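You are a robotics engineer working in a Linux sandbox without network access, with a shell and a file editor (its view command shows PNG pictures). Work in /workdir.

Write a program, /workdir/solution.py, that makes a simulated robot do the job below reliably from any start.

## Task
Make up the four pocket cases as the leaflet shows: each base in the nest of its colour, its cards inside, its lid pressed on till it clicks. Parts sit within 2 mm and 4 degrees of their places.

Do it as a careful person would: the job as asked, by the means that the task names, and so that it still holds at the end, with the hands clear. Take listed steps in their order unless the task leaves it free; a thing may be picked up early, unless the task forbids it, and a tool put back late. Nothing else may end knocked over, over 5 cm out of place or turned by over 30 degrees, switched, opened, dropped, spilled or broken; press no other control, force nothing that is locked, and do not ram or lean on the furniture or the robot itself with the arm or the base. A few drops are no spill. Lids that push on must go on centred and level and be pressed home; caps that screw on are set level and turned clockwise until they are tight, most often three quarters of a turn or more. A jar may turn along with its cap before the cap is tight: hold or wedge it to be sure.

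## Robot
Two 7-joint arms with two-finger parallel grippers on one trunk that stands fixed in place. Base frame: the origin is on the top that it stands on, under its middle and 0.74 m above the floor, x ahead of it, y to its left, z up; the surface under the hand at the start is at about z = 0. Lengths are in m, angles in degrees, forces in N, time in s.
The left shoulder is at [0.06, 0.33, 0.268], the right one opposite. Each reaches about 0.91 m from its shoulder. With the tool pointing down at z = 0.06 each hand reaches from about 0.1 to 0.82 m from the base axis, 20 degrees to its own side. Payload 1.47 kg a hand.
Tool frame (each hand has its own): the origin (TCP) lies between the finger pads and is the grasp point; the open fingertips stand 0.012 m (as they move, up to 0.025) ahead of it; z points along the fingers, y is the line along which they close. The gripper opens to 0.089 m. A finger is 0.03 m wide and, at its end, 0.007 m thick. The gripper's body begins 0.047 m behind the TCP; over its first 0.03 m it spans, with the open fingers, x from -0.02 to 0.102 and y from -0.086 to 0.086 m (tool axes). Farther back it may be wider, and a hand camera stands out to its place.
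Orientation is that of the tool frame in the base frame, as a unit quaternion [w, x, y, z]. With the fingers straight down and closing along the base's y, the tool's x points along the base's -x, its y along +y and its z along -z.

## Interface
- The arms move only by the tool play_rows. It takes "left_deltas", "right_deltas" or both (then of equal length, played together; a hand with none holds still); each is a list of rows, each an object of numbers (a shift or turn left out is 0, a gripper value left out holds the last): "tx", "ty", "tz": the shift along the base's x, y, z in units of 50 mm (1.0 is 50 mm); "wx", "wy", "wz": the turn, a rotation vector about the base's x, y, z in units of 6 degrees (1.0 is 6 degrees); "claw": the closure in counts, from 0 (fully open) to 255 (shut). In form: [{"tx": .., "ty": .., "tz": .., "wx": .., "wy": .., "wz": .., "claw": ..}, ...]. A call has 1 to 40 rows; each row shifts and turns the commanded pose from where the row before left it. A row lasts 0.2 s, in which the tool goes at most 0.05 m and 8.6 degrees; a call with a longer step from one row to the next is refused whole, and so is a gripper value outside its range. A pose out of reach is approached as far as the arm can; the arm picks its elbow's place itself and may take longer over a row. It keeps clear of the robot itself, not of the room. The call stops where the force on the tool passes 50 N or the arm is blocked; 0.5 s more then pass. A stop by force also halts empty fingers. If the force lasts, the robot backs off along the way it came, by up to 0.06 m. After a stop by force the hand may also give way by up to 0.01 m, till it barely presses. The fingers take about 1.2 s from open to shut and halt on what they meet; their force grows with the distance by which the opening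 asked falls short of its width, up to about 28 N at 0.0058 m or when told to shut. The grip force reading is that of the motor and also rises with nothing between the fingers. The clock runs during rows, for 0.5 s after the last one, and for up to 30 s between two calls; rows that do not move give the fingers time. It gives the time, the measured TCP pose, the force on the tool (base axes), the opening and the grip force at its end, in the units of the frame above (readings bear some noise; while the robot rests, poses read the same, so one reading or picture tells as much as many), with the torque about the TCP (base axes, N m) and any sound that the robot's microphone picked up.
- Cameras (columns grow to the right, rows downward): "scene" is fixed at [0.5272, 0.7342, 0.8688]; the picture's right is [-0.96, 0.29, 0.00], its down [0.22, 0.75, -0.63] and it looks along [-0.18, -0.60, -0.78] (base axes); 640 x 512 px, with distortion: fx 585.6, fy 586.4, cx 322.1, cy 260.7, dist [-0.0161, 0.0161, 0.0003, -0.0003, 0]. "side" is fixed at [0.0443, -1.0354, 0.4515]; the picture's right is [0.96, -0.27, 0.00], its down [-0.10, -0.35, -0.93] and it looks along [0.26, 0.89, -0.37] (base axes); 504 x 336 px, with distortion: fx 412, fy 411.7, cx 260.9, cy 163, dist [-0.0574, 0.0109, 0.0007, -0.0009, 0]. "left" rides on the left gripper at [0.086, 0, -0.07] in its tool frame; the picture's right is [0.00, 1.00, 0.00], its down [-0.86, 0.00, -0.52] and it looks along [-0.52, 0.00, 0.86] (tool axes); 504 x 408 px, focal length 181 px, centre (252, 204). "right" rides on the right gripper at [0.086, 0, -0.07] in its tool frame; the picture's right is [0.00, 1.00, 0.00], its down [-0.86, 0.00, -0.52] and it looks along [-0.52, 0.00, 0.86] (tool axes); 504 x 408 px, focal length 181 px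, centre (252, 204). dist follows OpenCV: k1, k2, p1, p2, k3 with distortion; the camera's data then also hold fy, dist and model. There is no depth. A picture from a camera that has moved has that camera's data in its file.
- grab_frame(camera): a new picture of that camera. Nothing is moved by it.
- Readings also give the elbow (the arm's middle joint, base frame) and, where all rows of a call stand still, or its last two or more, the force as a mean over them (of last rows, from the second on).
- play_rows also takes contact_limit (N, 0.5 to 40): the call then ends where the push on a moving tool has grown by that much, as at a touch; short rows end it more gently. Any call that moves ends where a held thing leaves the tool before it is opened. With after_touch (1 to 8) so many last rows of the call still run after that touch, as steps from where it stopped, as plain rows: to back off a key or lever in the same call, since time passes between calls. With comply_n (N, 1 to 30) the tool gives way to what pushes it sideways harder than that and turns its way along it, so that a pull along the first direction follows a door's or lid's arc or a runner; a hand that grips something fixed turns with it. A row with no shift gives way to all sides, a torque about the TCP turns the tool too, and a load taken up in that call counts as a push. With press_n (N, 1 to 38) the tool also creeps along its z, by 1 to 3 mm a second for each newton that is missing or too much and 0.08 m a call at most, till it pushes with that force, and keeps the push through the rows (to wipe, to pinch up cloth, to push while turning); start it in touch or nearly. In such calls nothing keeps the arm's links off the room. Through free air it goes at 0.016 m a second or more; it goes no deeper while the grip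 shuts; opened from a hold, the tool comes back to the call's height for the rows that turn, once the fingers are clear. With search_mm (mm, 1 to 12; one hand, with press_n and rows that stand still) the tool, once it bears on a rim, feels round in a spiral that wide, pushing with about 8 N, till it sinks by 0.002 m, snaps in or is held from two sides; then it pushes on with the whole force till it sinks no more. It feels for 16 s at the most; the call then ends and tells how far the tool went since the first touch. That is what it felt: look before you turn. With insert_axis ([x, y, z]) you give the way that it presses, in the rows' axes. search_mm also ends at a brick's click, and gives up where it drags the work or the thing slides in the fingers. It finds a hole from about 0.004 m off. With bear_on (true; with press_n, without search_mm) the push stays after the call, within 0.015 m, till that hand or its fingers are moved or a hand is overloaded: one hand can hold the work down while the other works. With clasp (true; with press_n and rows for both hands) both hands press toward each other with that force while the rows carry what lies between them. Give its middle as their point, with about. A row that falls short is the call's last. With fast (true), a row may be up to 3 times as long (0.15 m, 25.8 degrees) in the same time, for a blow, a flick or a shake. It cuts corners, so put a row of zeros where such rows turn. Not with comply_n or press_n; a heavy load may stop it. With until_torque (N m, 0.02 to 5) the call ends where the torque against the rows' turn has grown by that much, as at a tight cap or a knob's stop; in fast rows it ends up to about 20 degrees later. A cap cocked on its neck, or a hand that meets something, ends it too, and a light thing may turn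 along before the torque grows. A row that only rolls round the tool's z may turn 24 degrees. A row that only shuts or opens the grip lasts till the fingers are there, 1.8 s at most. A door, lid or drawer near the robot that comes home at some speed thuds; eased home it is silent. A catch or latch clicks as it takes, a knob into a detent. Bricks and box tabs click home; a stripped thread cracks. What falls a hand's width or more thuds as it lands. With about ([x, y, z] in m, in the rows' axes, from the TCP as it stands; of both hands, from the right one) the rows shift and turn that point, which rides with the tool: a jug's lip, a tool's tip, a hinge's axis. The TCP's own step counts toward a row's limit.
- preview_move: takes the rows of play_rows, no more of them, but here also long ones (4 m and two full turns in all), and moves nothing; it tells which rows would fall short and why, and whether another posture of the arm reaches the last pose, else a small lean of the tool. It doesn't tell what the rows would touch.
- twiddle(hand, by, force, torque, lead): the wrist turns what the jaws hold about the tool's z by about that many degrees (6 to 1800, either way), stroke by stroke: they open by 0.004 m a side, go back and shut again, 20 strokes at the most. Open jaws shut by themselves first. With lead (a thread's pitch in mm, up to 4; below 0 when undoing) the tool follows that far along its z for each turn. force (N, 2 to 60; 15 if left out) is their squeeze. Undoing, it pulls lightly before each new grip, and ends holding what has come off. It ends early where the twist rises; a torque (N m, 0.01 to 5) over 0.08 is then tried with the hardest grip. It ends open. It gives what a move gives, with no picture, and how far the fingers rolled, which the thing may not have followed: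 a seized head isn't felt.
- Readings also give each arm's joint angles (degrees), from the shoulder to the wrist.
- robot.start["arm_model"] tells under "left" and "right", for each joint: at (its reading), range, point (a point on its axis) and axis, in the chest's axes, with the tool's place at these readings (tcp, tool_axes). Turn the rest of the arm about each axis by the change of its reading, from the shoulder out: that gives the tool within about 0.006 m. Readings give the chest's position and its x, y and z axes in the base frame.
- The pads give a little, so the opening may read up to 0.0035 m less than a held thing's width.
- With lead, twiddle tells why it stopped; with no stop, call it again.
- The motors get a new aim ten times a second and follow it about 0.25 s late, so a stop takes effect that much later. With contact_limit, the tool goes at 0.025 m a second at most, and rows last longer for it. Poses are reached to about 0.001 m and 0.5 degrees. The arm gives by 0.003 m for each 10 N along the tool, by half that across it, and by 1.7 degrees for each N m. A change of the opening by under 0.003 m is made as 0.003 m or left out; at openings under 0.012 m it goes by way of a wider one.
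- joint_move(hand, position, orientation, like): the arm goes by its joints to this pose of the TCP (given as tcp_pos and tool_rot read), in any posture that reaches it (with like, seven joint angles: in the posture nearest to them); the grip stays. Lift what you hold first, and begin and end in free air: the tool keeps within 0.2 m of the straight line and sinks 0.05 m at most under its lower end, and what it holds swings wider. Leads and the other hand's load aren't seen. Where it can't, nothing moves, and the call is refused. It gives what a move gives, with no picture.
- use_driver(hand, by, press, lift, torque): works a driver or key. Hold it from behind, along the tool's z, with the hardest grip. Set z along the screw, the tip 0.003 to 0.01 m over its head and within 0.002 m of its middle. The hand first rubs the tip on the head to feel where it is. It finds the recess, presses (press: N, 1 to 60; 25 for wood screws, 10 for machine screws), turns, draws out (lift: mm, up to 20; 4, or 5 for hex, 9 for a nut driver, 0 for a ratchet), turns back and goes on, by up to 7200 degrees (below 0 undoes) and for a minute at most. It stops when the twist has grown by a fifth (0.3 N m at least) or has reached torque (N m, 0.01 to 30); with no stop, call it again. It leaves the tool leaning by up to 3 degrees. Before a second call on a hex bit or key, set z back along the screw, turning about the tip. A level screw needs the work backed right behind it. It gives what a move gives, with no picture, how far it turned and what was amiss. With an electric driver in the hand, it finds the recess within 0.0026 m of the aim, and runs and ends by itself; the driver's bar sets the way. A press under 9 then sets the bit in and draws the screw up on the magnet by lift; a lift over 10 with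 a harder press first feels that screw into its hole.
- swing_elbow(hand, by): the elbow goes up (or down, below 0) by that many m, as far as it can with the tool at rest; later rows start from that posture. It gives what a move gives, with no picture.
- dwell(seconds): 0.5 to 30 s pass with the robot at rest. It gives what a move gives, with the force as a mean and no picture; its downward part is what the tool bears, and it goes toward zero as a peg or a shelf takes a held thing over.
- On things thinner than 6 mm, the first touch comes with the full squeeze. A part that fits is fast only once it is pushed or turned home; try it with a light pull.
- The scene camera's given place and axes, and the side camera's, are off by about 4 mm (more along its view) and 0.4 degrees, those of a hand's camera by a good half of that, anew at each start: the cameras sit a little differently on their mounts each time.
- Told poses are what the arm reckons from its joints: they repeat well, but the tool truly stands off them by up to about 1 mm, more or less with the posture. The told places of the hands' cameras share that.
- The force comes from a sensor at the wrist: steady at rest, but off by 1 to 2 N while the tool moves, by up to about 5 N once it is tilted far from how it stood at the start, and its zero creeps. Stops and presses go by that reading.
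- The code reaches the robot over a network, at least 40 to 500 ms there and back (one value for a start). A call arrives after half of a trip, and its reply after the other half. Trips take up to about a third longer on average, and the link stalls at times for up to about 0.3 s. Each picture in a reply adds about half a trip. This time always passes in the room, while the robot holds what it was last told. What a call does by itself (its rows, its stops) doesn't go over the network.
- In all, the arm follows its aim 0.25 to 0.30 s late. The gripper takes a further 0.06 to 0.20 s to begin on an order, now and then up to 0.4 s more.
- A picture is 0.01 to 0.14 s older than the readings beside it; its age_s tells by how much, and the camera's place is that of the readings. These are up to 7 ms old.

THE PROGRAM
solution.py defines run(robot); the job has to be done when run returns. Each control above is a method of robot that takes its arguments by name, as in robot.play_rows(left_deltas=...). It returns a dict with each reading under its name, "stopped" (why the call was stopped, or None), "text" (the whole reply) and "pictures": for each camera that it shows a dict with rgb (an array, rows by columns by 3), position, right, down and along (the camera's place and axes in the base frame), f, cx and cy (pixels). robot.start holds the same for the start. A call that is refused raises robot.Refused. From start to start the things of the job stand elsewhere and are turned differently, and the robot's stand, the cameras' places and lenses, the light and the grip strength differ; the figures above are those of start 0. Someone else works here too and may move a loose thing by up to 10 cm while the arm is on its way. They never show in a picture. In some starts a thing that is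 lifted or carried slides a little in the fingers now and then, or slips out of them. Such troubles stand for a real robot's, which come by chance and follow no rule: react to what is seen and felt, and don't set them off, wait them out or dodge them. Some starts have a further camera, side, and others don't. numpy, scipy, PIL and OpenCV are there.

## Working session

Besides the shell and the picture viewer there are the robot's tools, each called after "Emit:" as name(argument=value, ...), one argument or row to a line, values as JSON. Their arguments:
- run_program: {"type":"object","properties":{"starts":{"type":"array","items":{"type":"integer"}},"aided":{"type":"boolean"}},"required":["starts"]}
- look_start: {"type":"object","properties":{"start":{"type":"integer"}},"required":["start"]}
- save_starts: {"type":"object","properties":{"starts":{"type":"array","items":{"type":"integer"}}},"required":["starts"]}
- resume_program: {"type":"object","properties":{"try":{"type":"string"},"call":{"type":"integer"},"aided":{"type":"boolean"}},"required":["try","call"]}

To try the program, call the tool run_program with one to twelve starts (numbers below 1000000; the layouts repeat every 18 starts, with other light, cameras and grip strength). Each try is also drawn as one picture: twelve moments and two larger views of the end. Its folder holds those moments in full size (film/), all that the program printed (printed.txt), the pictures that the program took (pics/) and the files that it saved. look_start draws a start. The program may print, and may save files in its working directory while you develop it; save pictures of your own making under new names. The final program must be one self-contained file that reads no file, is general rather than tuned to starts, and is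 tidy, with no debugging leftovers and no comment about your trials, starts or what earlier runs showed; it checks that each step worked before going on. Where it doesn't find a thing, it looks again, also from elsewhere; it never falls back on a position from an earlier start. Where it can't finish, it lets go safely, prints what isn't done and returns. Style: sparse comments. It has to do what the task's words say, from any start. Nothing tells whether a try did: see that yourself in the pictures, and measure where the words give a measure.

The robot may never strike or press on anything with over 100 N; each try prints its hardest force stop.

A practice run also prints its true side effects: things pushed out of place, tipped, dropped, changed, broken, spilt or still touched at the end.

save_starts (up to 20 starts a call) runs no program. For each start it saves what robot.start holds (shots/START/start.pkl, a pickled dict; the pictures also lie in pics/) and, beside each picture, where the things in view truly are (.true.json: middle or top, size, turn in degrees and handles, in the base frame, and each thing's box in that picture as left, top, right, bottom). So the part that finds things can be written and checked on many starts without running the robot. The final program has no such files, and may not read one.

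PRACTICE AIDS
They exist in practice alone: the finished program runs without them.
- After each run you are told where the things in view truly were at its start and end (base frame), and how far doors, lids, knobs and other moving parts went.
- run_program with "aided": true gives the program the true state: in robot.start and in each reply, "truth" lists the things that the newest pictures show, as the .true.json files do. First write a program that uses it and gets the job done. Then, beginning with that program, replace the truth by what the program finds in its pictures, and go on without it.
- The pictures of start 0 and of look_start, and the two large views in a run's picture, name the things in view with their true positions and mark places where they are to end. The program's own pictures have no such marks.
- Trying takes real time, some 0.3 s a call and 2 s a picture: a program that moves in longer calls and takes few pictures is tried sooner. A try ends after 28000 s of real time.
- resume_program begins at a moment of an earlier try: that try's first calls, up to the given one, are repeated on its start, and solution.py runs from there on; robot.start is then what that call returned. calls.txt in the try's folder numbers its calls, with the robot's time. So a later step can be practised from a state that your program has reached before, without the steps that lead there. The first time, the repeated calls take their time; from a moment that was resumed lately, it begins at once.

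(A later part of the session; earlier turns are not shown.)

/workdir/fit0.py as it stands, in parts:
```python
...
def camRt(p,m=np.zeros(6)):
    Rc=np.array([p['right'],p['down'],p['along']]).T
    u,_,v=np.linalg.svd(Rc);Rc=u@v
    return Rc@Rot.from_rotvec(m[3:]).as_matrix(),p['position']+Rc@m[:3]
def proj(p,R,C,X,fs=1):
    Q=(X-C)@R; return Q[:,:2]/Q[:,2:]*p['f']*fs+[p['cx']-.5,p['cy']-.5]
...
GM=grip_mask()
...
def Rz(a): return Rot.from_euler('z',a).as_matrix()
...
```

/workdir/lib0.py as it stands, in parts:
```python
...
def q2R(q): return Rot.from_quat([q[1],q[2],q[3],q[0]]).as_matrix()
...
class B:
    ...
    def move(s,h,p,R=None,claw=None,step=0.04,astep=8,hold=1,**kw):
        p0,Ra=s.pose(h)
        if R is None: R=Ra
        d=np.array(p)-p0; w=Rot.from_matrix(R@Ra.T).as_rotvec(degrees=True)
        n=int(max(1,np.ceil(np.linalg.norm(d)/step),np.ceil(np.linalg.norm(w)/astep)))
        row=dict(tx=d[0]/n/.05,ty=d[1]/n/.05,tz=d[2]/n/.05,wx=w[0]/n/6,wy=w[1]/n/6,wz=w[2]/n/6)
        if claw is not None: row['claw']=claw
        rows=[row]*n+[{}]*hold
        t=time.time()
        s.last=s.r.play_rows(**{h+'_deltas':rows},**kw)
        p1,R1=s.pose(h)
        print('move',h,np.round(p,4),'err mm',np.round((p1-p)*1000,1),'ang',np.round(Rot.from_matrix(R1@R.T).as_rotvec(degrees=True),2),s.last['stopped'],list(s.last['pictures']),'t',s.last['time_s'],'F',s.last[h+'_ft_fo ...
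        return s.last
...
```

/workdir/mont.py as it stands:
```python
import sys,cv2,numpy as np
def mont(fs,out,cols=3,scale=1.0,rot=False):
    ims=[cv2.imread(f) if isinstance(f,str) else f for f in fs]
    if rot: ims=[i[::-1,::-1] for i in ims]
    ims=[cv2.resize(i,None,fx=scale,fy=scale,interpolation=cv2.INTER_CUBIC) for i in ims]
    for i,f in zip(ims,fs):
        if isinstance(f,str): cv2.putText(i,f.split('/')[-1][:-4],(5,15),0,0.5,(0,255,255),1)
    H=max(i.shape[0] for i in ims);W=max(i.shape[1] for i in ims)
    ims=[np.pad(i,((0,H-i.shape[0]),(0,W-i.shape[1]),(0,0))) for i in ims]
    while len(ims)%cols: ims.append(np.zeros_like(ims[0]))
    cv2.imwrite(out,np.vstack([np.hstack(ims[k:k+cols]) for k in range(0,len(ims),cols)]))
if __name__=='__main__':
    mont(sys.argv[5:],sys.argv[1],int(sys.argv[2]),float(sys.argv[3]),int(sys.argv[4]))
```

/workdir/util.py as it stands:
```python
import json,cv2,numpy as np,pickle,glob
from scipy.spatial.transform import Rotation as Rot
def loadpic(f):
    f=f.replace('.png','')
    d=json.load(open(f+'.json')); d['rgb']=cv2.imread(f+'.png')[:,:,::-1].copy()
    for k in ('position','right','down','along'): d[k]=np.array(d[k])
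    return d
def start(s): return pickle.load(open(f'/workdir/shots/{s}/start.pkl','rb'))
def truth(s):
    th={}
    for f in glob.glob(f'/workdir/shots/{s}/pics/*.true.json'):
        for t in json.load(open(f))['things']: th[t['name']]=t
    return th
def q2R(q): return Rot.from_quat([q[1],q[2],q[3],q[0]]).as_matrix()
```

View /workdir/a.png

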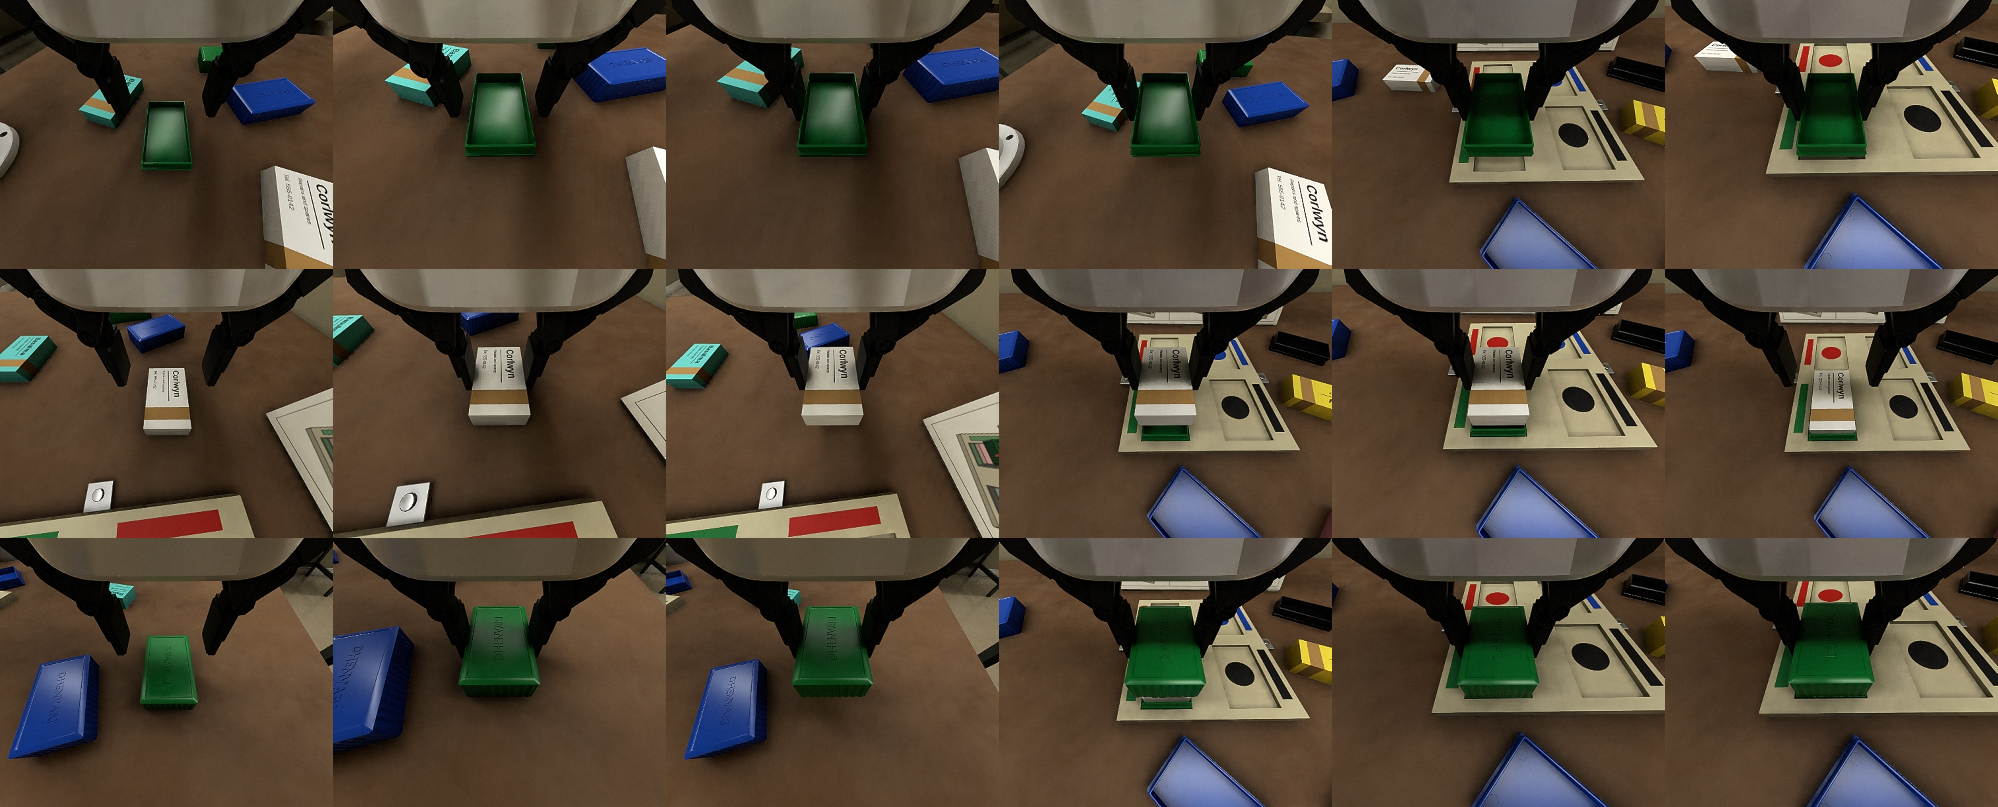

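View /workdir/b.png

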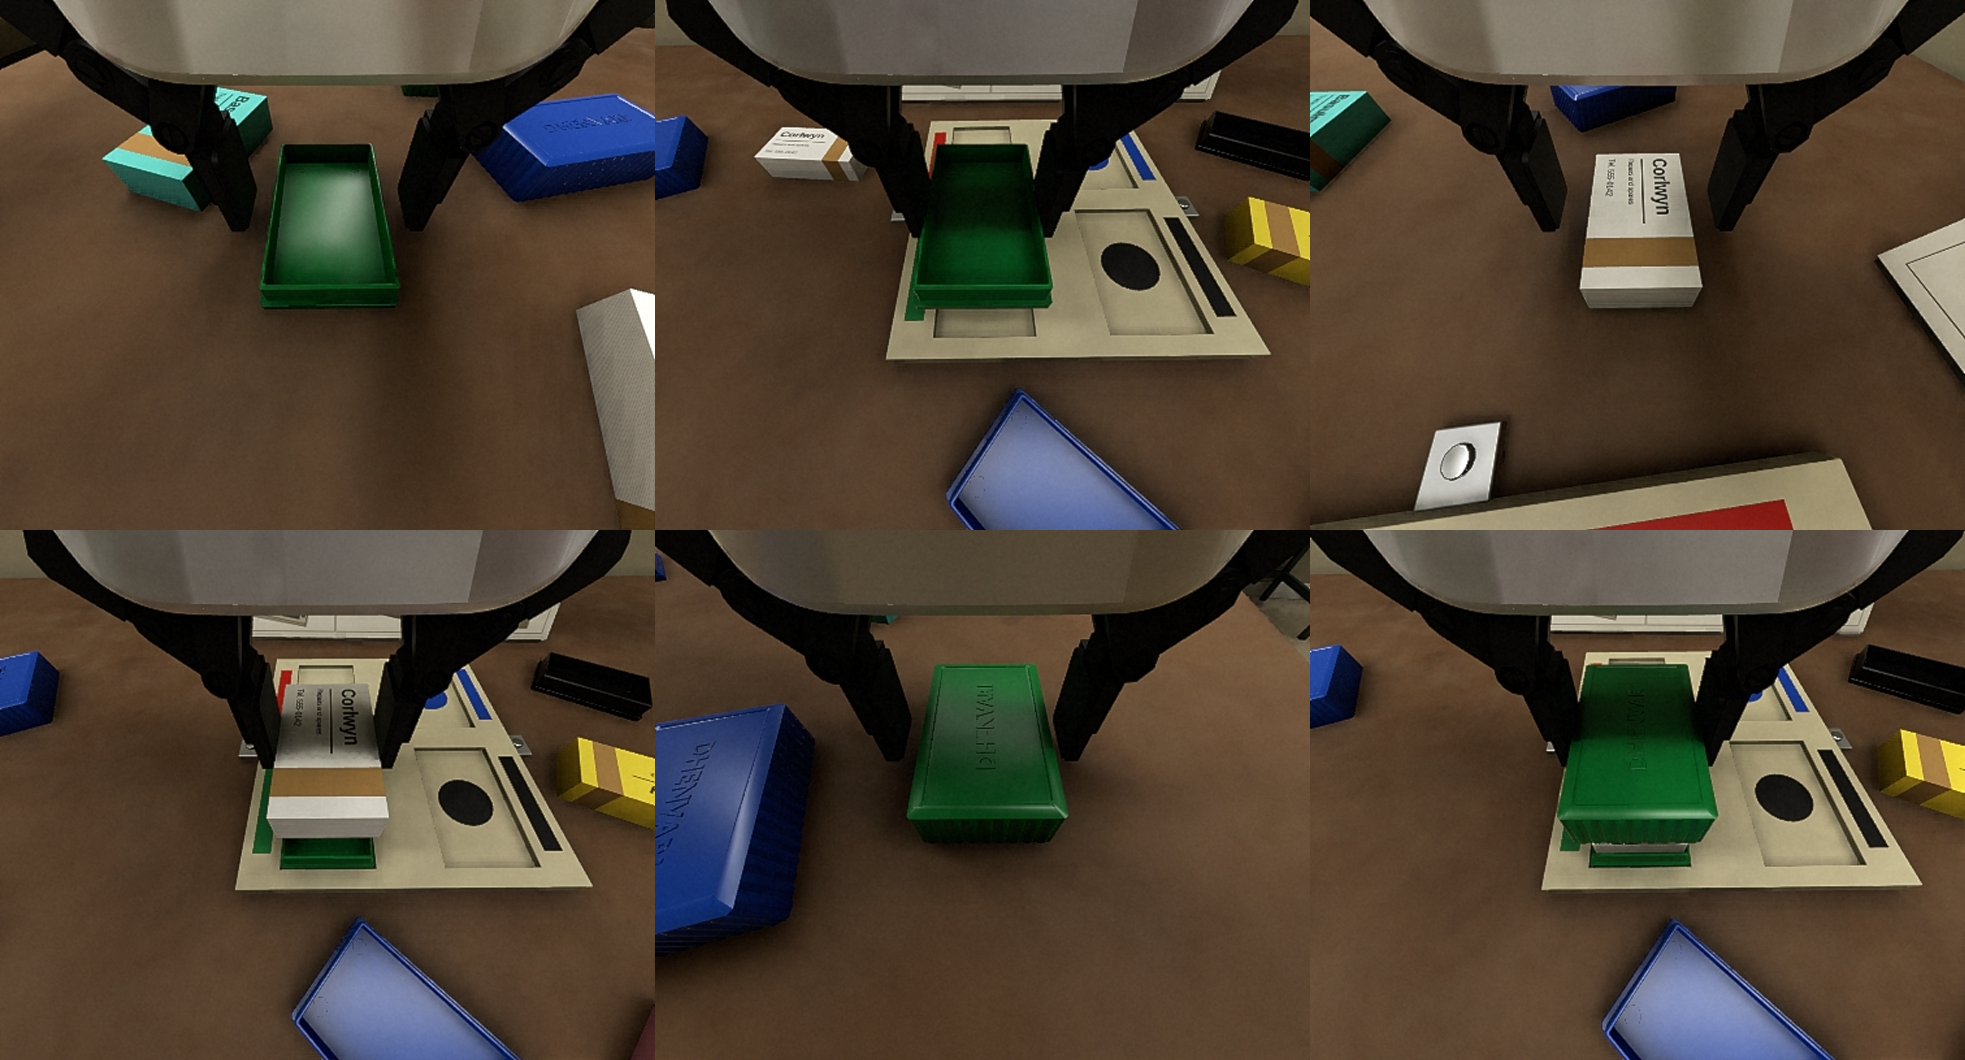

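Emit:
save_starts(
  starts=[18,19,20,21,22,23,24,25,26,27,28,29,30,31,32,33,34,35],
)

```text
shots/18: start.pkl, pics/000_scene.true.json, pics/000_right.true.json, pics/000_left.true.json, pics/000_side.true.json
shots/19: start.pkl, pics/000_scene.true.json, pics/000_right.true.json, pics/000_left.true.json, pics/000_side.true.json
shots/20: start.pkl, pics/000_scene.true.json, pics/000_right.true.json, pics/000_left.true.json, pics/000_side.true.json
shots/21: start.pkl, pics/000_scene.true.json, pics/000_right.true.json, pics/000_left.true.json, pics/000_side.true.json
shots/22: start.pkl, pics/000_scene.true.json, pics/000_right.true.json, pics/000_left.true.json, pics/000_side.true.json
shots/23: start.pkl, pics/000_scene.true.json, pics/000_right.true.json, pics/000_left.true.json, pics/000_side.true.json
shots/24: start.pkl, pics/000_scene.true.json, pics/000_right.true.json, pics/000_left.true.json, pics/000_side.true.json
shots/25: start.pkl, pics/000_scene.true.json, pics/000_right.true.json, pics/000_left.true.json, pics/000_side.true.json
shots/26: start.pkl, pics/000_scene.true.json, pics/000_right.true.json, pics/000_left.true.json, pics/000_side.true.json
shots/27: start.pkl, pics/000_scene.true.json, pics/000_right.true.json, pics/000_left.true.json, pics/000_side.true.json
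shots/28: start.pkl, pics/000_scene.true.json, pics/000_right.true.json, pics/000_left.true.json, pics/000_side.true.json
shots/29: start.pkl, pics/000_scene.true.json, pics/000_right.true.json, pics/000_left.true.json, pics/000_side.true.json
shots/30: start.pkl, pics/000_scene.true.json, pics/000_right.true.json, pics/000_left.true.json, pics/000_side.true.json
shots/31: start.pkl, pics/000_scene.true.json, pics/000_right.true.json, pics/000_left.true.json, pics/000_side.true.json
shots/32: start.pkl, pics/000_scene.true.json, pics/000_right.true.json, pics/000_left.true.json, pics/000_side.true.json
shots/33: start.pkl, pics/000_scene.true.json, pics/000_right.true.json, pics/000_left.true.json, pics/000_side.true.json
shots/34: start.pkl, pics/000_scene.true.json, pics/000_right.true.json, pics/000_left.true.json, pics/000_side.true.json
shots/35: start.pkl, pics/000_scene.true.json, pics/000_right.true.json, pics/000_left.true.json, pics/000_side.true.json
```

```bash
cd /workdir; cat > t2.py <<'E'
from util import *
import colorsys
for name in ('runs/005_start12/log.pkl','runs/004_start0/log.pkl'):
    L=pickle.load(open(name,'rb'))
    for d,h,p in L[::2]:
        im=p['rgb'].astype(float); px=im[:230].reshape(-1,3)
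        hsv=cv2.cvtColor(p['rgb'],cv2.COLOR_RGB2HSV_FULL)[:230].reshape(-1,3)
        m=(hsv[:,0]>5)&(hsv[:,0]<24)&(hsv[:,1]>70)&(hsv[:,1]<170)
        t=np.median(px[m],0); print(h,m.mean().round(2),t,(t/t[1]).round(3), im[385:400,230:280].mean((0,1)).round())
for s in range(18):
    th=truth(s); lf=th['leaflet']; a=np.radians(lf['yaw']+90); c=np.array(lf['centre'][:2])
    Rm=np.array([[np.cos(a),np.sin(a)],[-np.sin(a),np.cos(a)]])
    P=np.array([Rm@(np.array(t['centre'][:2])-c) for n,t in th.items() if n!='leaflet'])
    i=np.argsort(-P[:,0])[:3]
    st=start(s)
    print(s,len(P),c,round(np.degrees(a)),P[i].round(2).tolist(),st['left_tcp_pos'],st['right_tcp_pos'])
E
python3 t2.py
```

```text
right 0.44 [83. 60. 39.] [1.383 1.    0.65 ] [128. 118. 103.]
right 0.45 [91. 66. 44.] [1.379 1.    0.667] [103.  94.  73.]
right 0.78 [91. 66. 44.] [1.379 1.    0.667] [133. 122. 104.]
right 0.85 [77. 55. 36.] [1.4   1.    0.655] [123. 113.  97.]
right 0.76 [73. 52. 32.] [1.404 1.    0.615] [78. 63. 47.]
right 0.23 [75. 53. 33.] [1.415 1.    0.623] [47. 24. 12.]
left 0.87 [85. 62. 42.] [1.371 1.    0.677] [113. 107.  97.]
left 0.75 [80. 59. 40.] [1.356 1.    0.678] [134. 129. 117.]
left 0.67 [83. 60. 40.] [1.383 1.    0.667] [132. 126. 115.]
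left 0.71 [103.  78.  54.] [1.321 1.    0.692] [77. 67. 50.]
left 0.69 [92. 67. 45.] [1.373 1.    0.672] [128. 124. 108.]
left 0.73 [83. 60. 40.] [1.383 1.    0.667] [143. 135. 120.]
left 0.27 [86. 63. 44.] [1.365 1.    0.698] [141. 132. 114.]
left 0.58 [92. 68. 48.] [1.353 1.    0.706] [189. 186. 177.]
left 0.53 [73. 59. 47.] [1.237 1.    0.797] [121. 125. 131.]
left 0.35 [71. 57. 45.] [1.246 1.    0.789] [138. 142. 145.]
left 0.23 [68. 54. 43.] [1.259 1.    0.796] [127. 130. 131.]
left 0.37 [60. 48. 38.] [1.25  1.    0.792] [94. 94. 93.]
left 0.41 [71. 57. 46.] [1.246 1.    0.807] [98. 95. 86.]
left 0.37 [75. 61. 49.] [1.23  1.    0.803] [119. 122. 121.]
left 0.48 [72. 58. 47.] [1.241 1.    0.81 ] [121. 126. 131.]
left 0.48 [67. 54. 43.] [1.241 1.    0.796] [114. 119. 123.]
left 0.48 [71. 57. 46.] [1.246 1.    0.807] [120. 125. 130.]
left 0.48 [74. 60. 48.] [1.233 1.    0.8  ] [125. 130. 135.]
left 0.48 [65. 52. 42.] [1.25  1.    0.808] [111. 115. 120.]
left 0.48 [77. 62. 50.] [1.242 1.    0.806] [130. 135. 140.]
0 12 [ 0.658 -0.081] 0 [[-0.15, -0.38], [-0.17, 0.26], [-0.19, -0.18]] [0.4628, 0.0224, 0.2665] [0.4815, -0.4177, 0.3079]
1 12 [ 0.633 -0.04 ] 4 [[-0.03, 0.34], [-0.18, 0.27], [-0.2, 0.47]] [0.3779, 0.1026, 0.2936] [0.3589, -0.1565, 0.3401]
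2 12 [0.609 0.06 ] 0 [[-0.19, 0.16], [-0.2, -0.23], [-0.24, -0.53]] [0.426, 0.1806, 0.2986] [0.4338, -0.1603, 0.2859]
3 12 [0.64  0.071] -2 [[-0.17, -0.27], [-0.2, 0.56], [-0.2, -0.13]] [0.3578, 0.2938, 0.3269] [0.3776, -0.1045, 0.3105]
4 12 [ 0.618 -0.14 ] -5 [[-0.06, 0.4], [-0.12, -0.55], [-0.16, -0.22]] [0.4625, -0.002, 0.314] [0.3419, -0.4845, 0.2665]
5 12 [ 0.645 -0.149] -2 [[-0.17, -0.17], [-0.2, 0.37], [-0.2, -0.52]] [0.4543, -0.088, 0.299] [0.3691, -0.4021, 0.3468]
6 12 [ 0.65  -0.005] -2 [[-0.16, 0.34], [-0.2, -0.49], [-0.21, -0.13]] [0.375, 0.1127, 0.3382] [0.4233, -0.1859, 0.2923]
7 12 [0.589 0.215] -4 [[-0.13, 0.29], [-0.19, -0.4], [-0.2, 0.19]] [0.1367, 0.7234, 0.3139] [0.5183, -0.0217, 0.2541]
8 12 [0.588 0.078] -5 [[-0.16, -0.49], [-0.19, 0.35], [-0.2, -0.32]] [0.3429, 0.189, 0.3401] [0.5455, -0.0949, 0.247]
9 12 [0.649 0.016] 4 [[-0.14, -0.38], [-0.2, 0.44], [-0.2, 0.14]] [0.4542, 0.0884, 0.2497] [0.4127, -0.3048, 0.2591]
10 12 [ 0.643 -0.082] 3 [[-0.08, 0.39], [-0.21, 0.23], [-0.22, -0.25]] [0.4613, -0.0418, 0.2171] [0.4584, -0.448, 0.2401]
11 12 [0.59  0.071] 4 [[-0.12, 0.34], [-0.14, 0.48], [-0.22, 0.17]] [0.3532, 0.1693, 0.3245] [0.3676, -0.1334, 0.3086]
12 12 [0.64 0.12] -2 [[-0.07, -0.45], [-0.19, -0.21], [-0.22, 0.24]] [0.4205, 0.1944, 0.2847] [0.4466, -0.1207, 0.2829]
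13 12 [0.616 0.   ] 49 [[-0.1, -0.29], [-0.12, 0.33], [-0.15, 0.47]] [0.4626, 0.0013, 0.3011] [0.4418, -0.3649, 0.2933]
14 12 [ 0.62  -0.136] -10 [[0.03, -0.41], [-0.09, -0.32], [-0.22, 0.3]] [0.4627, 0.0018, 0.3211] [0.3233, -0.4438, 0.2827]
15 12 [ 0.646 -0.092] 3 [[-0.14, -0.36], [-0.18, 0.51], [-0.2, -0.16]] [0.497, 0.1098, 0.2439] [0.3865, -0.254, 0.3115]
16 12 [0.638 0.276] -3 [[-0.13, -0.6], [-0.18, -0.38], [-0.19, 0.2]] [0.344, 0.3098, 0.3331] [0.4571, -0.0725, 0.2427]
17 12 [ 0.627 -0.139] -7 [[-0.09, -0.46], [-0.17, -0.36], [-0.25, 0.35]] [0.4543, -0.0891, 0.2464] [0.0687, -0.7304, 0.33]
```

```bash
cd /workdir; cat > t3.py <<'E'
from fit0 import *
import collections
for s in (0,7,13):
    a,b=truth(s),truth(s+18); print([(np.round(np.array(a[k]['centre'])-b[k]['centre'],3).tolist(),a[k]['yaw']-b[k]['yaw']) for k in list(a)[:3] if k in b], start(s)['left_tcp_pos'],start(s+18)['left_tcp_pos'])
S=collections.defaultdict(list); T=[]
for s in range(36):
    st=start(s); th=truth(s)
    for h in('left','right'):
        p=st['pictures'][h]; p={k:np.array(v) for k,v in p.items()}; R,C=camRt(p); im=cv2.GaussianBlur(p['rgb'].astype('f4'),(0,0),.8)
        v,u=np.mgrid[:408,:504]; ray=np.stack([(u-251.5)/180.9,(v-203.5)/180.9,1+0*u],-1)@R.T; W=C+ray*((0-C[2])/np.minimum(ray[...,2],-1e-3))[...,None]
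        m=(GM==0)&(W[...,0]>0.05)&(W[...,0]<.55)&(abs(W[...,1])<.6)
        t=np.median(im[m],0); T.append(t)
        for n,o in th.items():
            if n=='leaflet': continue
            X=np.array([[a*(o['size'][0]/2-.004),b*(o['size'][1]/2-.004),z] for a in(-1,1) for b in(-1,1) for z in (0.002,o['size'][2]-.002)])@Rz(np.radians(o['yaw'])).T+[*o['centre'][:2],0]
            if (((X-C)@R)[:,2]<.05).any(): continue
            mk=np.zeros((408,504),np.uint8); cv2.fillConvexPoly(mk,cv2.convexHull(proj(p,R,C,X).round().astype(np.int32)),1)
            mk=(mk>0)&(GM==0)
            if mk.sum()>300: S[n.split()[0]].append((im[mk]/t*[100,75,57])[::max(1,mk.sum()//150)])
        S['table'].append((im[m]/t*[100,75,57])[::200])
T=np.array(T); print(np.percentile(T/T[:,1:2],[0,10,50,90,100],axis=0).round(2),np.percentile(T[:,1],[0,10,50,90,100]))
import matplotlib; matplotlib.use('Agg'); import matplotlib.pyplot as plt
f,ax=plt.subplots(3,6,figsize=(20,10))
for i,(k,v) in enumerate(S.items()):
    x=np.vstack(v).astype('f4'); hsv=cv2.cvtColor(x[None]/255,cv2.COLOR_RGB2HSV)[0]
    c=np.clip(x/255,0,1); H=(hsv[:,0]+60)%360-60
    a=ax.flat[2*i]; a.scatter(H,hsv[:,1],c=c,s=2); a.set_title(k+' H-S'); a.set_xlim(-60,300); a.set_ylim(0,1); a.grid()
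    a=ax.flat[2*i+1]; a.scatter(hsv[:,2]*255,hsv[:,1],c=c,s=2); a.set_title(k+' V-S'); a.set_xlim(0,330); a.set_ylim(0,1); a.grid()
plt.tight_layout(); plt.savefig('a.png',dpi=95)
E
python3 t3.py
```

```text
[([0.0, 0.0, 0.0], 0.0), ([0.001, 0.0, 0.0], 0.0), ([0.0, 0.0, 0.0], 0.0)] [0.4628, 0.0224, 0.2665] [0.3871, 0.058, 0.326]
[([0.0, 0.0, 0.0], 0.0), ([0.0, 0.0, 0.0], 0.0), ([0.0, 0.0, 0.0], 0.0)] [0.1367, 0.7234, 0.3139] [0.1366, 0.7227, 0.256]
[([0.0, 0.0, 0.0], 0.0), ([0.0, 0.0, 0.0], 0.0), ([0.0, 0.0, 0.0], 0.0)] [0.4626, 0.0013, 0.3011] [0.4632, -0.0156, 0.2396]
[[1.17 1.   0.64]
 [1.24 1.   0.68]
 [1.33 1.   0.73]
 [1.42 1.   0.78]
 [1.45 1.   0.82]] [48.43305969 53.80068855 63.56612968 78.40829391 93.05995941]Traceback (most recent call last):
  File "/workdir/t3.py", line 22, in <module>
    import matplotlib; matplotlib.use('Agg'); import matplotlib.pyplot as plt
    ^^^^^^^^^^^^^^^^^
ModuleNotFoundError: No module named 'matplotlib'
```

```bash
cd /workdir; python3 - <<'E'
s=open('t3.py').read(); s=s[:s.index('import matplotlib')]
s+='''
from mont import mont
ims=[]
for i,(k,v) in enumerate(S.items()):
    x=np.vstack(v).astype('f4'); hsv=cv2.cvtColor(x[None]/255,cv2.COLOR_RGB2HSV)[0]
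    c=np.clip(x,0,255)[:,::-1]; H=(hsv[:,0]+60)%360
    for X,lab,ticks in((H,' H-S',[(t+60,t) for t in range(-60,300,30)]),(hsv[:,2]*255,' V-S',[(t,t) for t in range(0,360,50)])):
        im=np.full((320,362,3),150,np.uint8)
        for a,t in ticks: cv2.line(im,(a,0),(a,300),(135,135,135)); cv2.putText(im,str(t),(a,315),0,.33,(0,0,0))
        for t in range(11): cv2.line(im,(0,t*30),(360,t*30),(135,135,135))
        im[(300-hsv[:,1]*300).astype(int),np.clip(X,0,359).astype(int)]=c
        cv2.putText(im,k+lab,(230,20),0,.5,(0,0,0)); ims.append(im)
    print(k,np.percentile(np.c_[H-60,hsv[:,1]*100,hsv[:,2]*255],[1,10,50,90,99],axis=0).round().T.tolist())
mont(ims,'a.png',6,.9)
'''
open('t3.py','w').write(s)
E
python3 t3.py
```

```text
[([0.0, 0.0, 0.0], 0.0), ([0.001, 0.0, 0.0], 0.0), ([0.0, 0.0, 0.0], 0.0)] [0.4628, 0.0224, 0.2665] [0.3871, 0.058, 0.326]
[([0.0, 0.0, 0.0], 0.0), ([0.0, 0.0, 0.0], 0.0), ([0.0, 0.0, 0.0], 0.0)] [0.1367, 0.7234, 0.3139] [0.1366, 0.7227, 0.256]
[([0.0, 0.0, 0.0], 0.0), ([0.0, 0.0, 0.0], 0.0), ([0.0, 0.0, 0.0], 0.0)] [0.4626, 0.0013, 0.3011] [0.4632, -0.0156, 0.2396]
[[1.17 1.   0.64]
 [1.24 1.   0.68]
 [1.33 1.   0.73]
 [1.42 1.   0.78]
 [1.45 1.   0.82]] [48.43305969 53.80068855 63.56612968 78.40829391 93.05995941]
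yellow [[33.0, 38.0, 50.0, 54.0, 57.0], [52.0, 57.0, 66.0, 82.0, 92.0], [67.0, 121.0, 222.0, 263.0, 284.0]]
black [[-53.0, -11.0, 32.0, 254.0, 293.0], [1.0, 4.0, 14.0, 52.0, 80.0], [2.0, 4.0, 15.0, 67.0, 137.0]]
teal [[32.0, 36.0, 177.0, 182.0, 184.0], [16.0, 37.0, 48.0, 54.0, 67.0], [55.0, 132.0, 197.0, 230.0, 245.0]]
blue [[26.0, 223.0, 226.0, 231.0, 247.0], [14.0, 45.0, 79.0, 91.0, 97.0], [31.0, 55.0, 157.0, 187.0, 221.0]]
green [[76.0, 124.0, 137.0, 139.0, 142.0], [24.0, 36.0, 76.0, 88.0, 96.0], [20.0, 39.0, 93.0, 162.0, 190.0]]
table [[-18.0, 23.0, 26.0, 53.0, 250.0], [3.0, 16.0, 43.0, 53.0, 88.0], [11.0, 72.0, 101.0, 210.0, 250.0]]
red [[-4.0, -1.0, 1.0, 3.0, 8.0], [35.0, 46.0, 80.0, 95.0, 99.0], [50.0, 75.0, 163.0, 209.0, 232.0]]
white [[-54.0, -11.0, 30.0, 244.0, 293.0], [1.0, 2.0, 6.0, 43.0, 63.0], [62.0, 99.0, 223.0, 268.0, 286.0]]
pink [[-37.0, -32.0, -18.0, 30.0, 35.0], [17.0, 23.0, 30.0, 50.0, 62.0], [62.0, 119.0, 219.0, 268.0, 278.0]]
```

View /workdir/a.png

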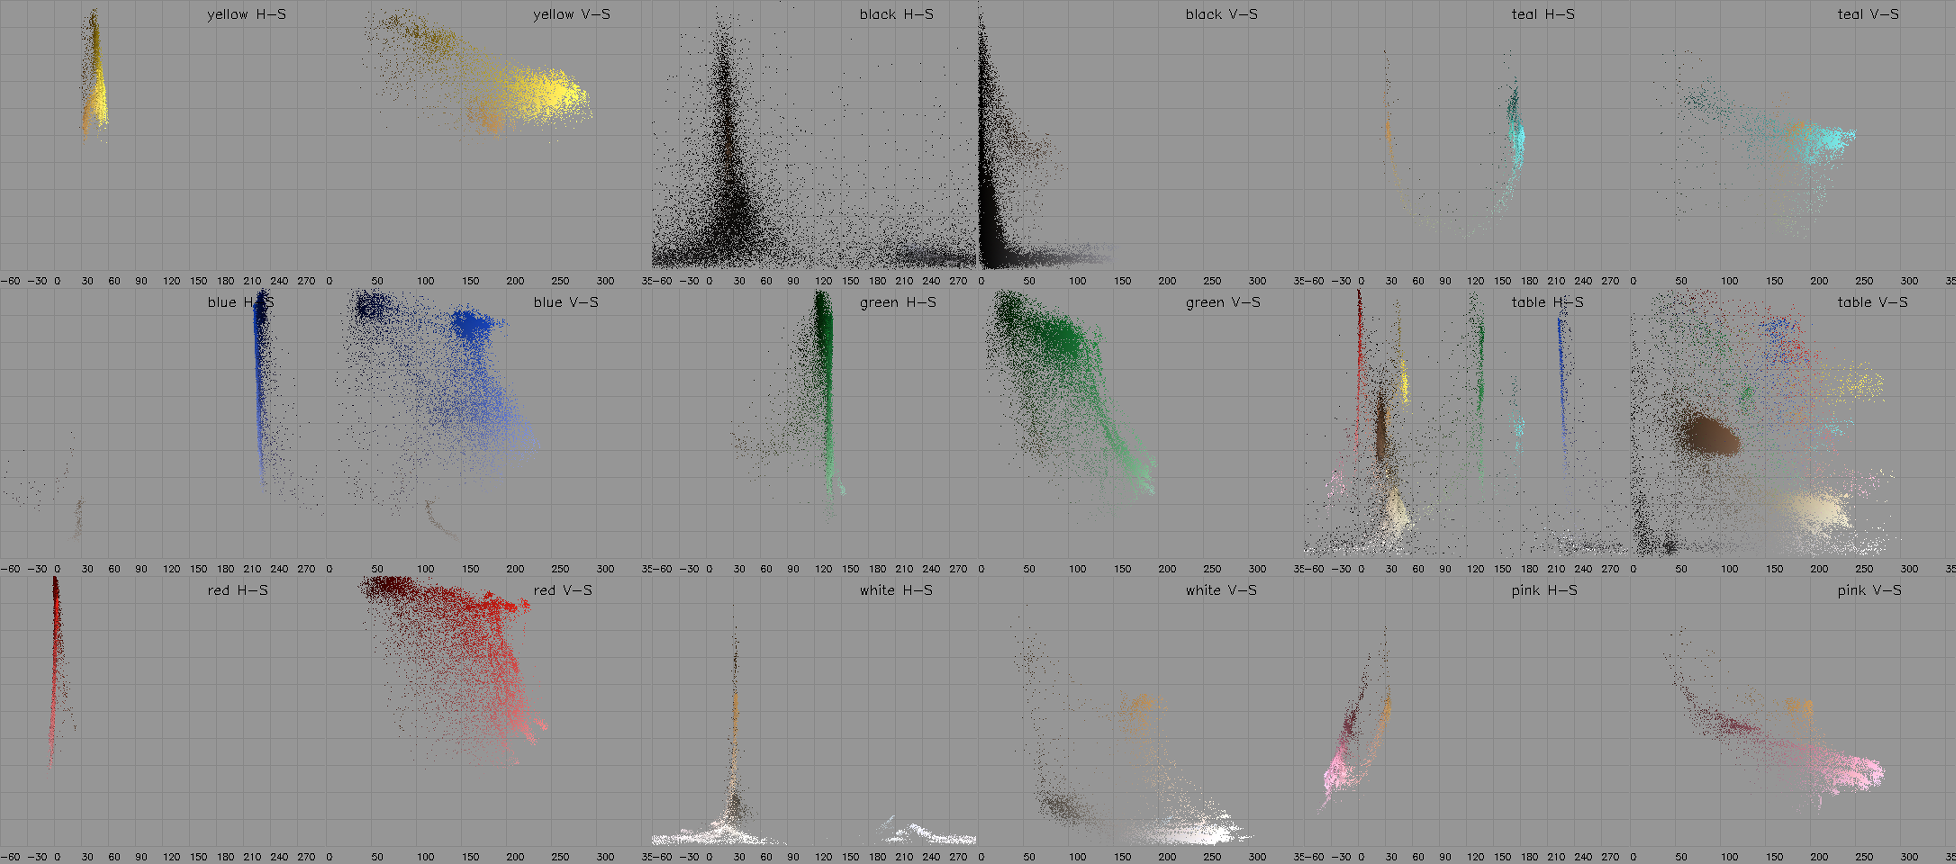

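```bash
cd /workdir; cat > t4.py <<'E'
from fit0 import *
from mont import mont
st=start(0); print(json.dumps(st['arm_model'])[:2500]); print([k for k in st])
ims=[]
def P(p,X):
    R,C=camRt(p); K=np.array([[p['f'],0,p['cx']-.5],[0,p.get('fy',p['f']),p['cy']-.5],[0,0,1]])
    return cv2.projectPoints((X-C)@R,np.zeros(3),np.zeros(3),K,np.array(p.get('dist',[0.]*5),float))[0][:,0]
for s,c,h in((0,'scene','left'),(7,'scene','left'),(17,'scene','right'),(13,'scene','right'),(2,'scene','left'),(0,'side','right'),(6,'scene','left'),(15,'scene','left')):
    st=start(s); p={k:(np.array(v) if k in('position','right','down','along','rgb') else v) for k,v in st['pictures'][c].items()}
    R=q2R(st[h+'_tool_rot']); t=np.array(st[h+'_tcp_pos'])
    im=cv2.resize(p['rgb'][:,:,::-1],None,fx=3,fy=3,interpolation=cv2.INTER_CUBIC)
    for (x0,x1,y,z0,z1) in((-.015,.015,.055,.012,-.03),(-.03,.03,.075,-.047,-.15),(.06,.115,.025,-.047,-.11)):
        V=np.array([[x,a*y,z] for x in(x0,x1) for a in(-1,1) for z in(z0,z1)]); uv=(P(p,V@R.T+t)+.5)*3
        for i in range(8):
            for b in(1,2,4):
                if not i&b: cv2.line(im,tuple(uv[i].astype(int)),tuple(uv[i|b].astype(int)),(0,255,255),1)
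    u=((P(p,np.array([[.03,0,-.07]])@R.T+t)[0])*3).astype(int); im=np.pad(im,((300,300),(300,300),(0,0))); ims.append(im[u[1]+50:u[1]+550,u[0]+60:u[0]+540])
mont(ims,'a.png',4)
E
python3 t4.py
```

```text
{"left": {"at": [24.09, 5.98, 14.02, 103.64, -1.58, 70.54, -141.27], "range": [[-175.0, 175.0], [-116.0, 118.0], [-175.0, 175.0], [-3.0, 181.0], [-175.0, 175.0], [-95.0, 178.0], [-175.0, 175.0]], "point": [[0.06, 0.33, 0.0], [0.06, 0.33, 0.0], [0.0879, 0.3175, 0.2914], [0.1289, 0.2853, 0.2861], [0.403, 0.0696, 0.2452], [0.403, 0.0696, 0.2452], [0.4625, 0.0222, 0.1483]], "axis": [[0.0, 0.0, -1.0], [0.4081, 0.9129, 0.0], [-0.0951, 0.0425, -0.9946], [0.6159, 0.7874, -0.0252], [-0.7376, 0.5876, 0.3327], [0.6233, 0.782, 0.0007], [-0.0008, -0.0003, 1.0]], "slides": [false, false, false, false, false, false, false], "tcp": [0.4626, 0.0223, -0.0015], "tool_axes": [[-1.0, -0.003, -0.0008], [-0.003, 1.0, 0.0003], [0.0008, 0.0003, -1.0]]}, "right": {"at": [-56.66, -12.73, 40.39, 113.78, 8.64, 76.23, 161.12], "range": [[-175.0, 175.0], [-116.0, 118.0], [-175.0, 175.0], [-3.0, 181.0], [-175.0, 175.0], [-95.0, 178.0], [-175.0, 175.0]], "point": [[0.06, -0.33, 0.0], [0.06, -0.33, 0.0], [0.0245, -0.2761, 0.2858], [0.0744, -0.29, 0.2946], [0.4098, -0.3935, 0.287], [0.4098, -0.3935, 0.287], [0.4816, -0.4179, 0.1898]], "axis": [[0.0, 0.0, 1.0], [0.8354, 0.5497, 0.0], [-0.1211, 0.1841, 0.9754], [0.2889, 0.9467, -0.1428], [0.9179, -0.3162, -0.2397], [0.3265, 0.9452, 0.0032], [-0.0006, 0.0036, -1.0]], "slides": [false, false, false, false, false, false, false], "tcp": [0.4815, -0.4174, 0.04], "tool_axes": [[-1.0, 0.003, 0.0007], [0.003, 1.0, 0.0036], [-0.0006, 0.0036, -1.0]]}}
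['stopped', 'text', 'time_s', 'left_tcp_pos', 'left_tool_rot', 'left_ft_force', 'left_moment', 'left_opening', 'left_grasp_force', 'left_joint angles', 'left_elbow', 'right_tcp_pos', 'right_tool_rot', 'right_ft_force', 'right_moment', 'right_opening', 'right_grasp_force', 'right_joint angles', 'right_elbow', 'chest position', 'chest axes', 'pictures', 'arm_model']
```

View /workdir/a.png

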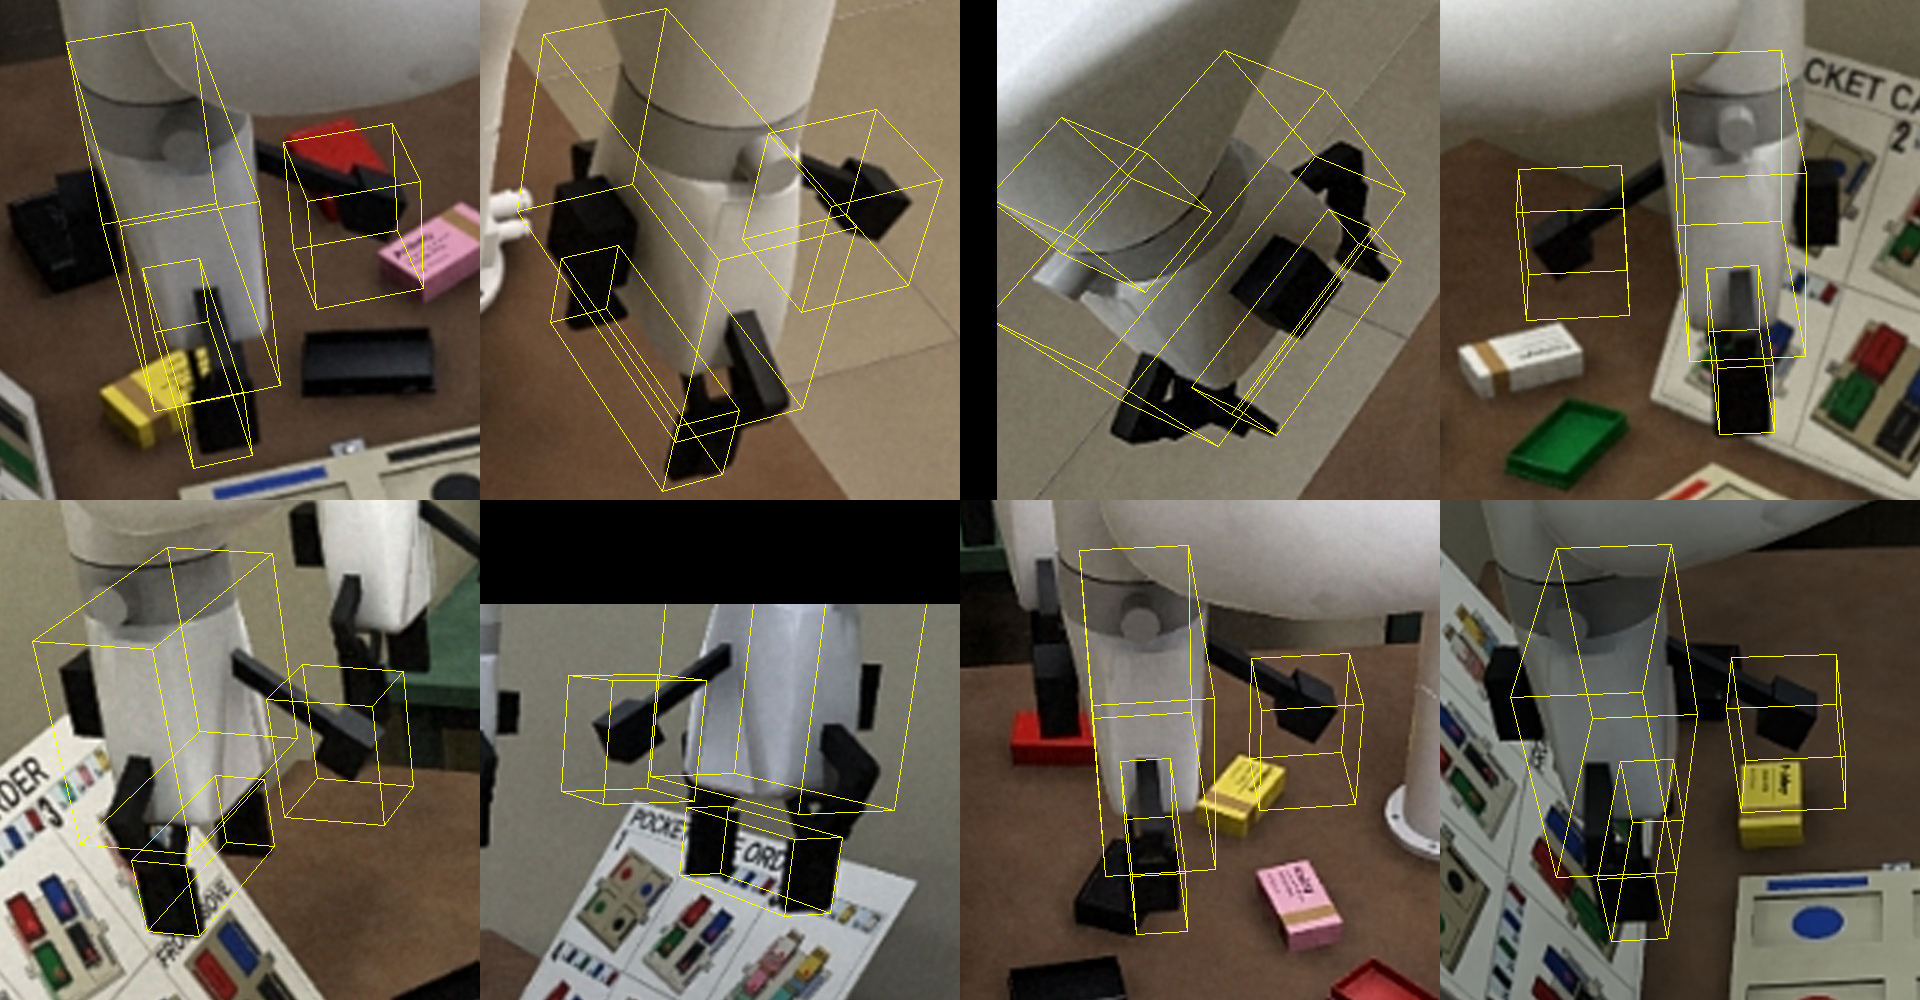

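```bash
cd /workdir; python3 - <<'E'
import pickle,collections,re
P=pickle.load(open('runs/007_start6/prev.pkl','rb'))
print(type(P),len(P)); 
it=list(P.items()) if isinstance(P,dict) else P
print(it[0])
C=collections.Counter()
for x in it:
    t=str(x); t=re.sub(r'[-\d.]+','#',t); C[t[-330:]]+=1
for k,v in C.most_common(12): print(v,k,'\n')
E
head -c 2500 runs/007_start6/printed.txt; ls runs/007_start6
```

```text
<class 'list'> 409
(0, 'red base', 0.146, -0.161, 'left', np.float64(0.498), -80, 46, 0, 'left hand would fall short: row 4, 5, 6 (row 4: the arm would meet the other arm; short by 0.008 m and 2.0 degrees; another posture of the arm reaches the last pose)')
24 (#, 'blue base', #, #, 'left', np#float#(#), #, #, #, 'every row is in reach') 

24 (#, 'pink pack', #, #, 'right', np#float#(#), #, #, #, 'every row is in reach') 

19 (#, 'red base', #, #, 'right', np#float#(#), #, #, #, 'every row is in reach') 

17 (#, 'red lid', #, #, 'right', np#float#(#), #, #, #, 'every row is in reach') 

16 (#, 'green lid', #, #, 'left', np#float#(#), #, #, #, 'every row is in reach') 

16 (#, 'teal pack', #, #, 'left', np#float#(#), #, #, #, 'every row is in reach') 

11 (#, 'blue base', #, #, 'right', np#float#(#), #, #, #, 'every row is in reach') 

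8 (#, 'pink pack', #, #, 'left', np#float#(#), #, #, #, 'left hand would fall short: row #, #, # (row #: the arm would meet the other arm; short by # m and # degrees; no clear posture reaches the last pose from here; it does with the tool turned by [#, #, #] degrees about the base axes)') 

8 (#, 'red base', #, #, 'left', np#float#(#), #, #, #, 'every row is in reach') 

8 (#, 'pink pack', #, #, 'left', np#float#(#), #, #, #, 'every row is in reach') 

8 (#, 'red lid', #, #, 'left', np#float#(#), #, #, #, 'left hand would fall short: row #, #, # (row #: the arm would meet the other arm; short by # m and # degrees; no clear posture reaches the last pose from here; it does with the tool turned by [#, #, #] degrees about the base axes)') 

8 (#, 'blue base', #, #, 'right', np#float#(#), #, #, #, 'right hand would fall short: row #, #, # (row #: the arm would meet the other arm; short by # m and # degrees; no clear posture reaches the last pose from here; it does with the tool turned by [#, #, #] degrees about the base axes)') 

right [-0.1, -34.9, 0.0, 144.5, 0.1, 70.4, 0.1] 4.8 2.5850391387939453 [0.36, -0.3303, 0.2503]
right [-78.1, -35.0, -1.7, 144.5, -1.1, 70.4, 0.9] 7.1 2.459381580352783 [0.1113, -0.6258, 0.2501]
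left [0.2, -21.0, -0.2, 151.5, -0.1, 49.7, 0.3] 10.7 2.7494869232177734 [0.3902, 0.3306, 0.1503]
time_s: 10.7
left_tcp_pos: [0.3902, 0.3306, 0.1503]
left_tool_rot: [0.0, 1.0, 0.003, -0.002]
left_ft_force: [-0.2, -0.3, 0.3]
left_moment: [0.04, -0.03, 0.0]
left_opening: 0.0721
left_grasp_force: 0.1
left_joint angles: [0.2, -21.0, -0.2, 151.5, -0.1, 49.7, 0.3]
left_elbow: [0.0041, 0.3299, 0.5599]
right_tcp_pos: [0.1122, -0.6258, 0.25]
right_tool_rot: [0.0, 0.766, -0.643, 0.001]
right_ft_force: [-0.2, 0.1, 0.3]
right_moment: [-0.02, -0.03, 0.0]
right_opening: 0.0721
right_grasp_force: 0.0
right_joint angles: [-77.9, -34.9, -1.8, 144.5, -1.0, 70.4, 1.0]
right_elbow: [0.0319, -0.2081, 0.538]
chest position: [0.0001, 0.0002, 0.2681]
chest axes: [[1.0, 0.0, 0.0], [0.0, 1.0, 0.0], [0.0, 0.0, 1.0]]
left [0.2, -35.0, -0.1, 144.6, -0.1, 70.4, 0.3] 33.7 1.2901709079742432 [0.3595, 0.3299, 0.2497]
left [-77.7, -35.2, -2.1, 144.7, -1.2, 70.3, 0.9] 36.2 1.5288190841674805 [0.1114, 0.6251, 0.2495]
right [-0.1, -21.2, 0.4, 151.6, -0.2, 49.6, 0.2] 38.5 1.4141535758972168 [0.3898, -0.3295, 0.1504]
time_s: 38.5
left_tcp_pos: [0.1119, 0.6251, 0.2495]
left_tool_rot: [-0.001, 0.767, 0.641, 0.001]
left_ft_force: [0.2, -0.1, -0.1]
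left_moment: [0.02, 0.03, 0.0]
left_opening: 0.0721
left_grasp_force: 0.0
left_joint angles: [-77.6, -35.2, -2.0, 144.7, -1.2, 70.3, 1.0]
left_elbow: [0.0309, 0.2078, 0.5379]
right_tcp_pos: [0.3898, -0.3295, 0.1504]
right_tool_rot: [0.003, 1.0, 0.002, 0.0]
right_ft_force: [0.4, -0.6, 0.3]
right_moment: [0.1, 0.05, -0.01]
right_opening: 0.0721
right_grasp_force: 0.0
right_joint angles: [-0.1, -21.2, 0.4, 151.6, -0.2, 49.6, 0.2]
right_elbow: [0.0032, -0.33, 0.5598]
chest position: [0.0001, 0.0002, 0.2681]
chest axes: [[1.0, 0.0001, 0.0], [-0.0001, 1.0, 0.0], [0.0, 0.0, 1.0]]
calls.txt
film
film.png
pics
prev.pkl
printed.txt
solution.py
```

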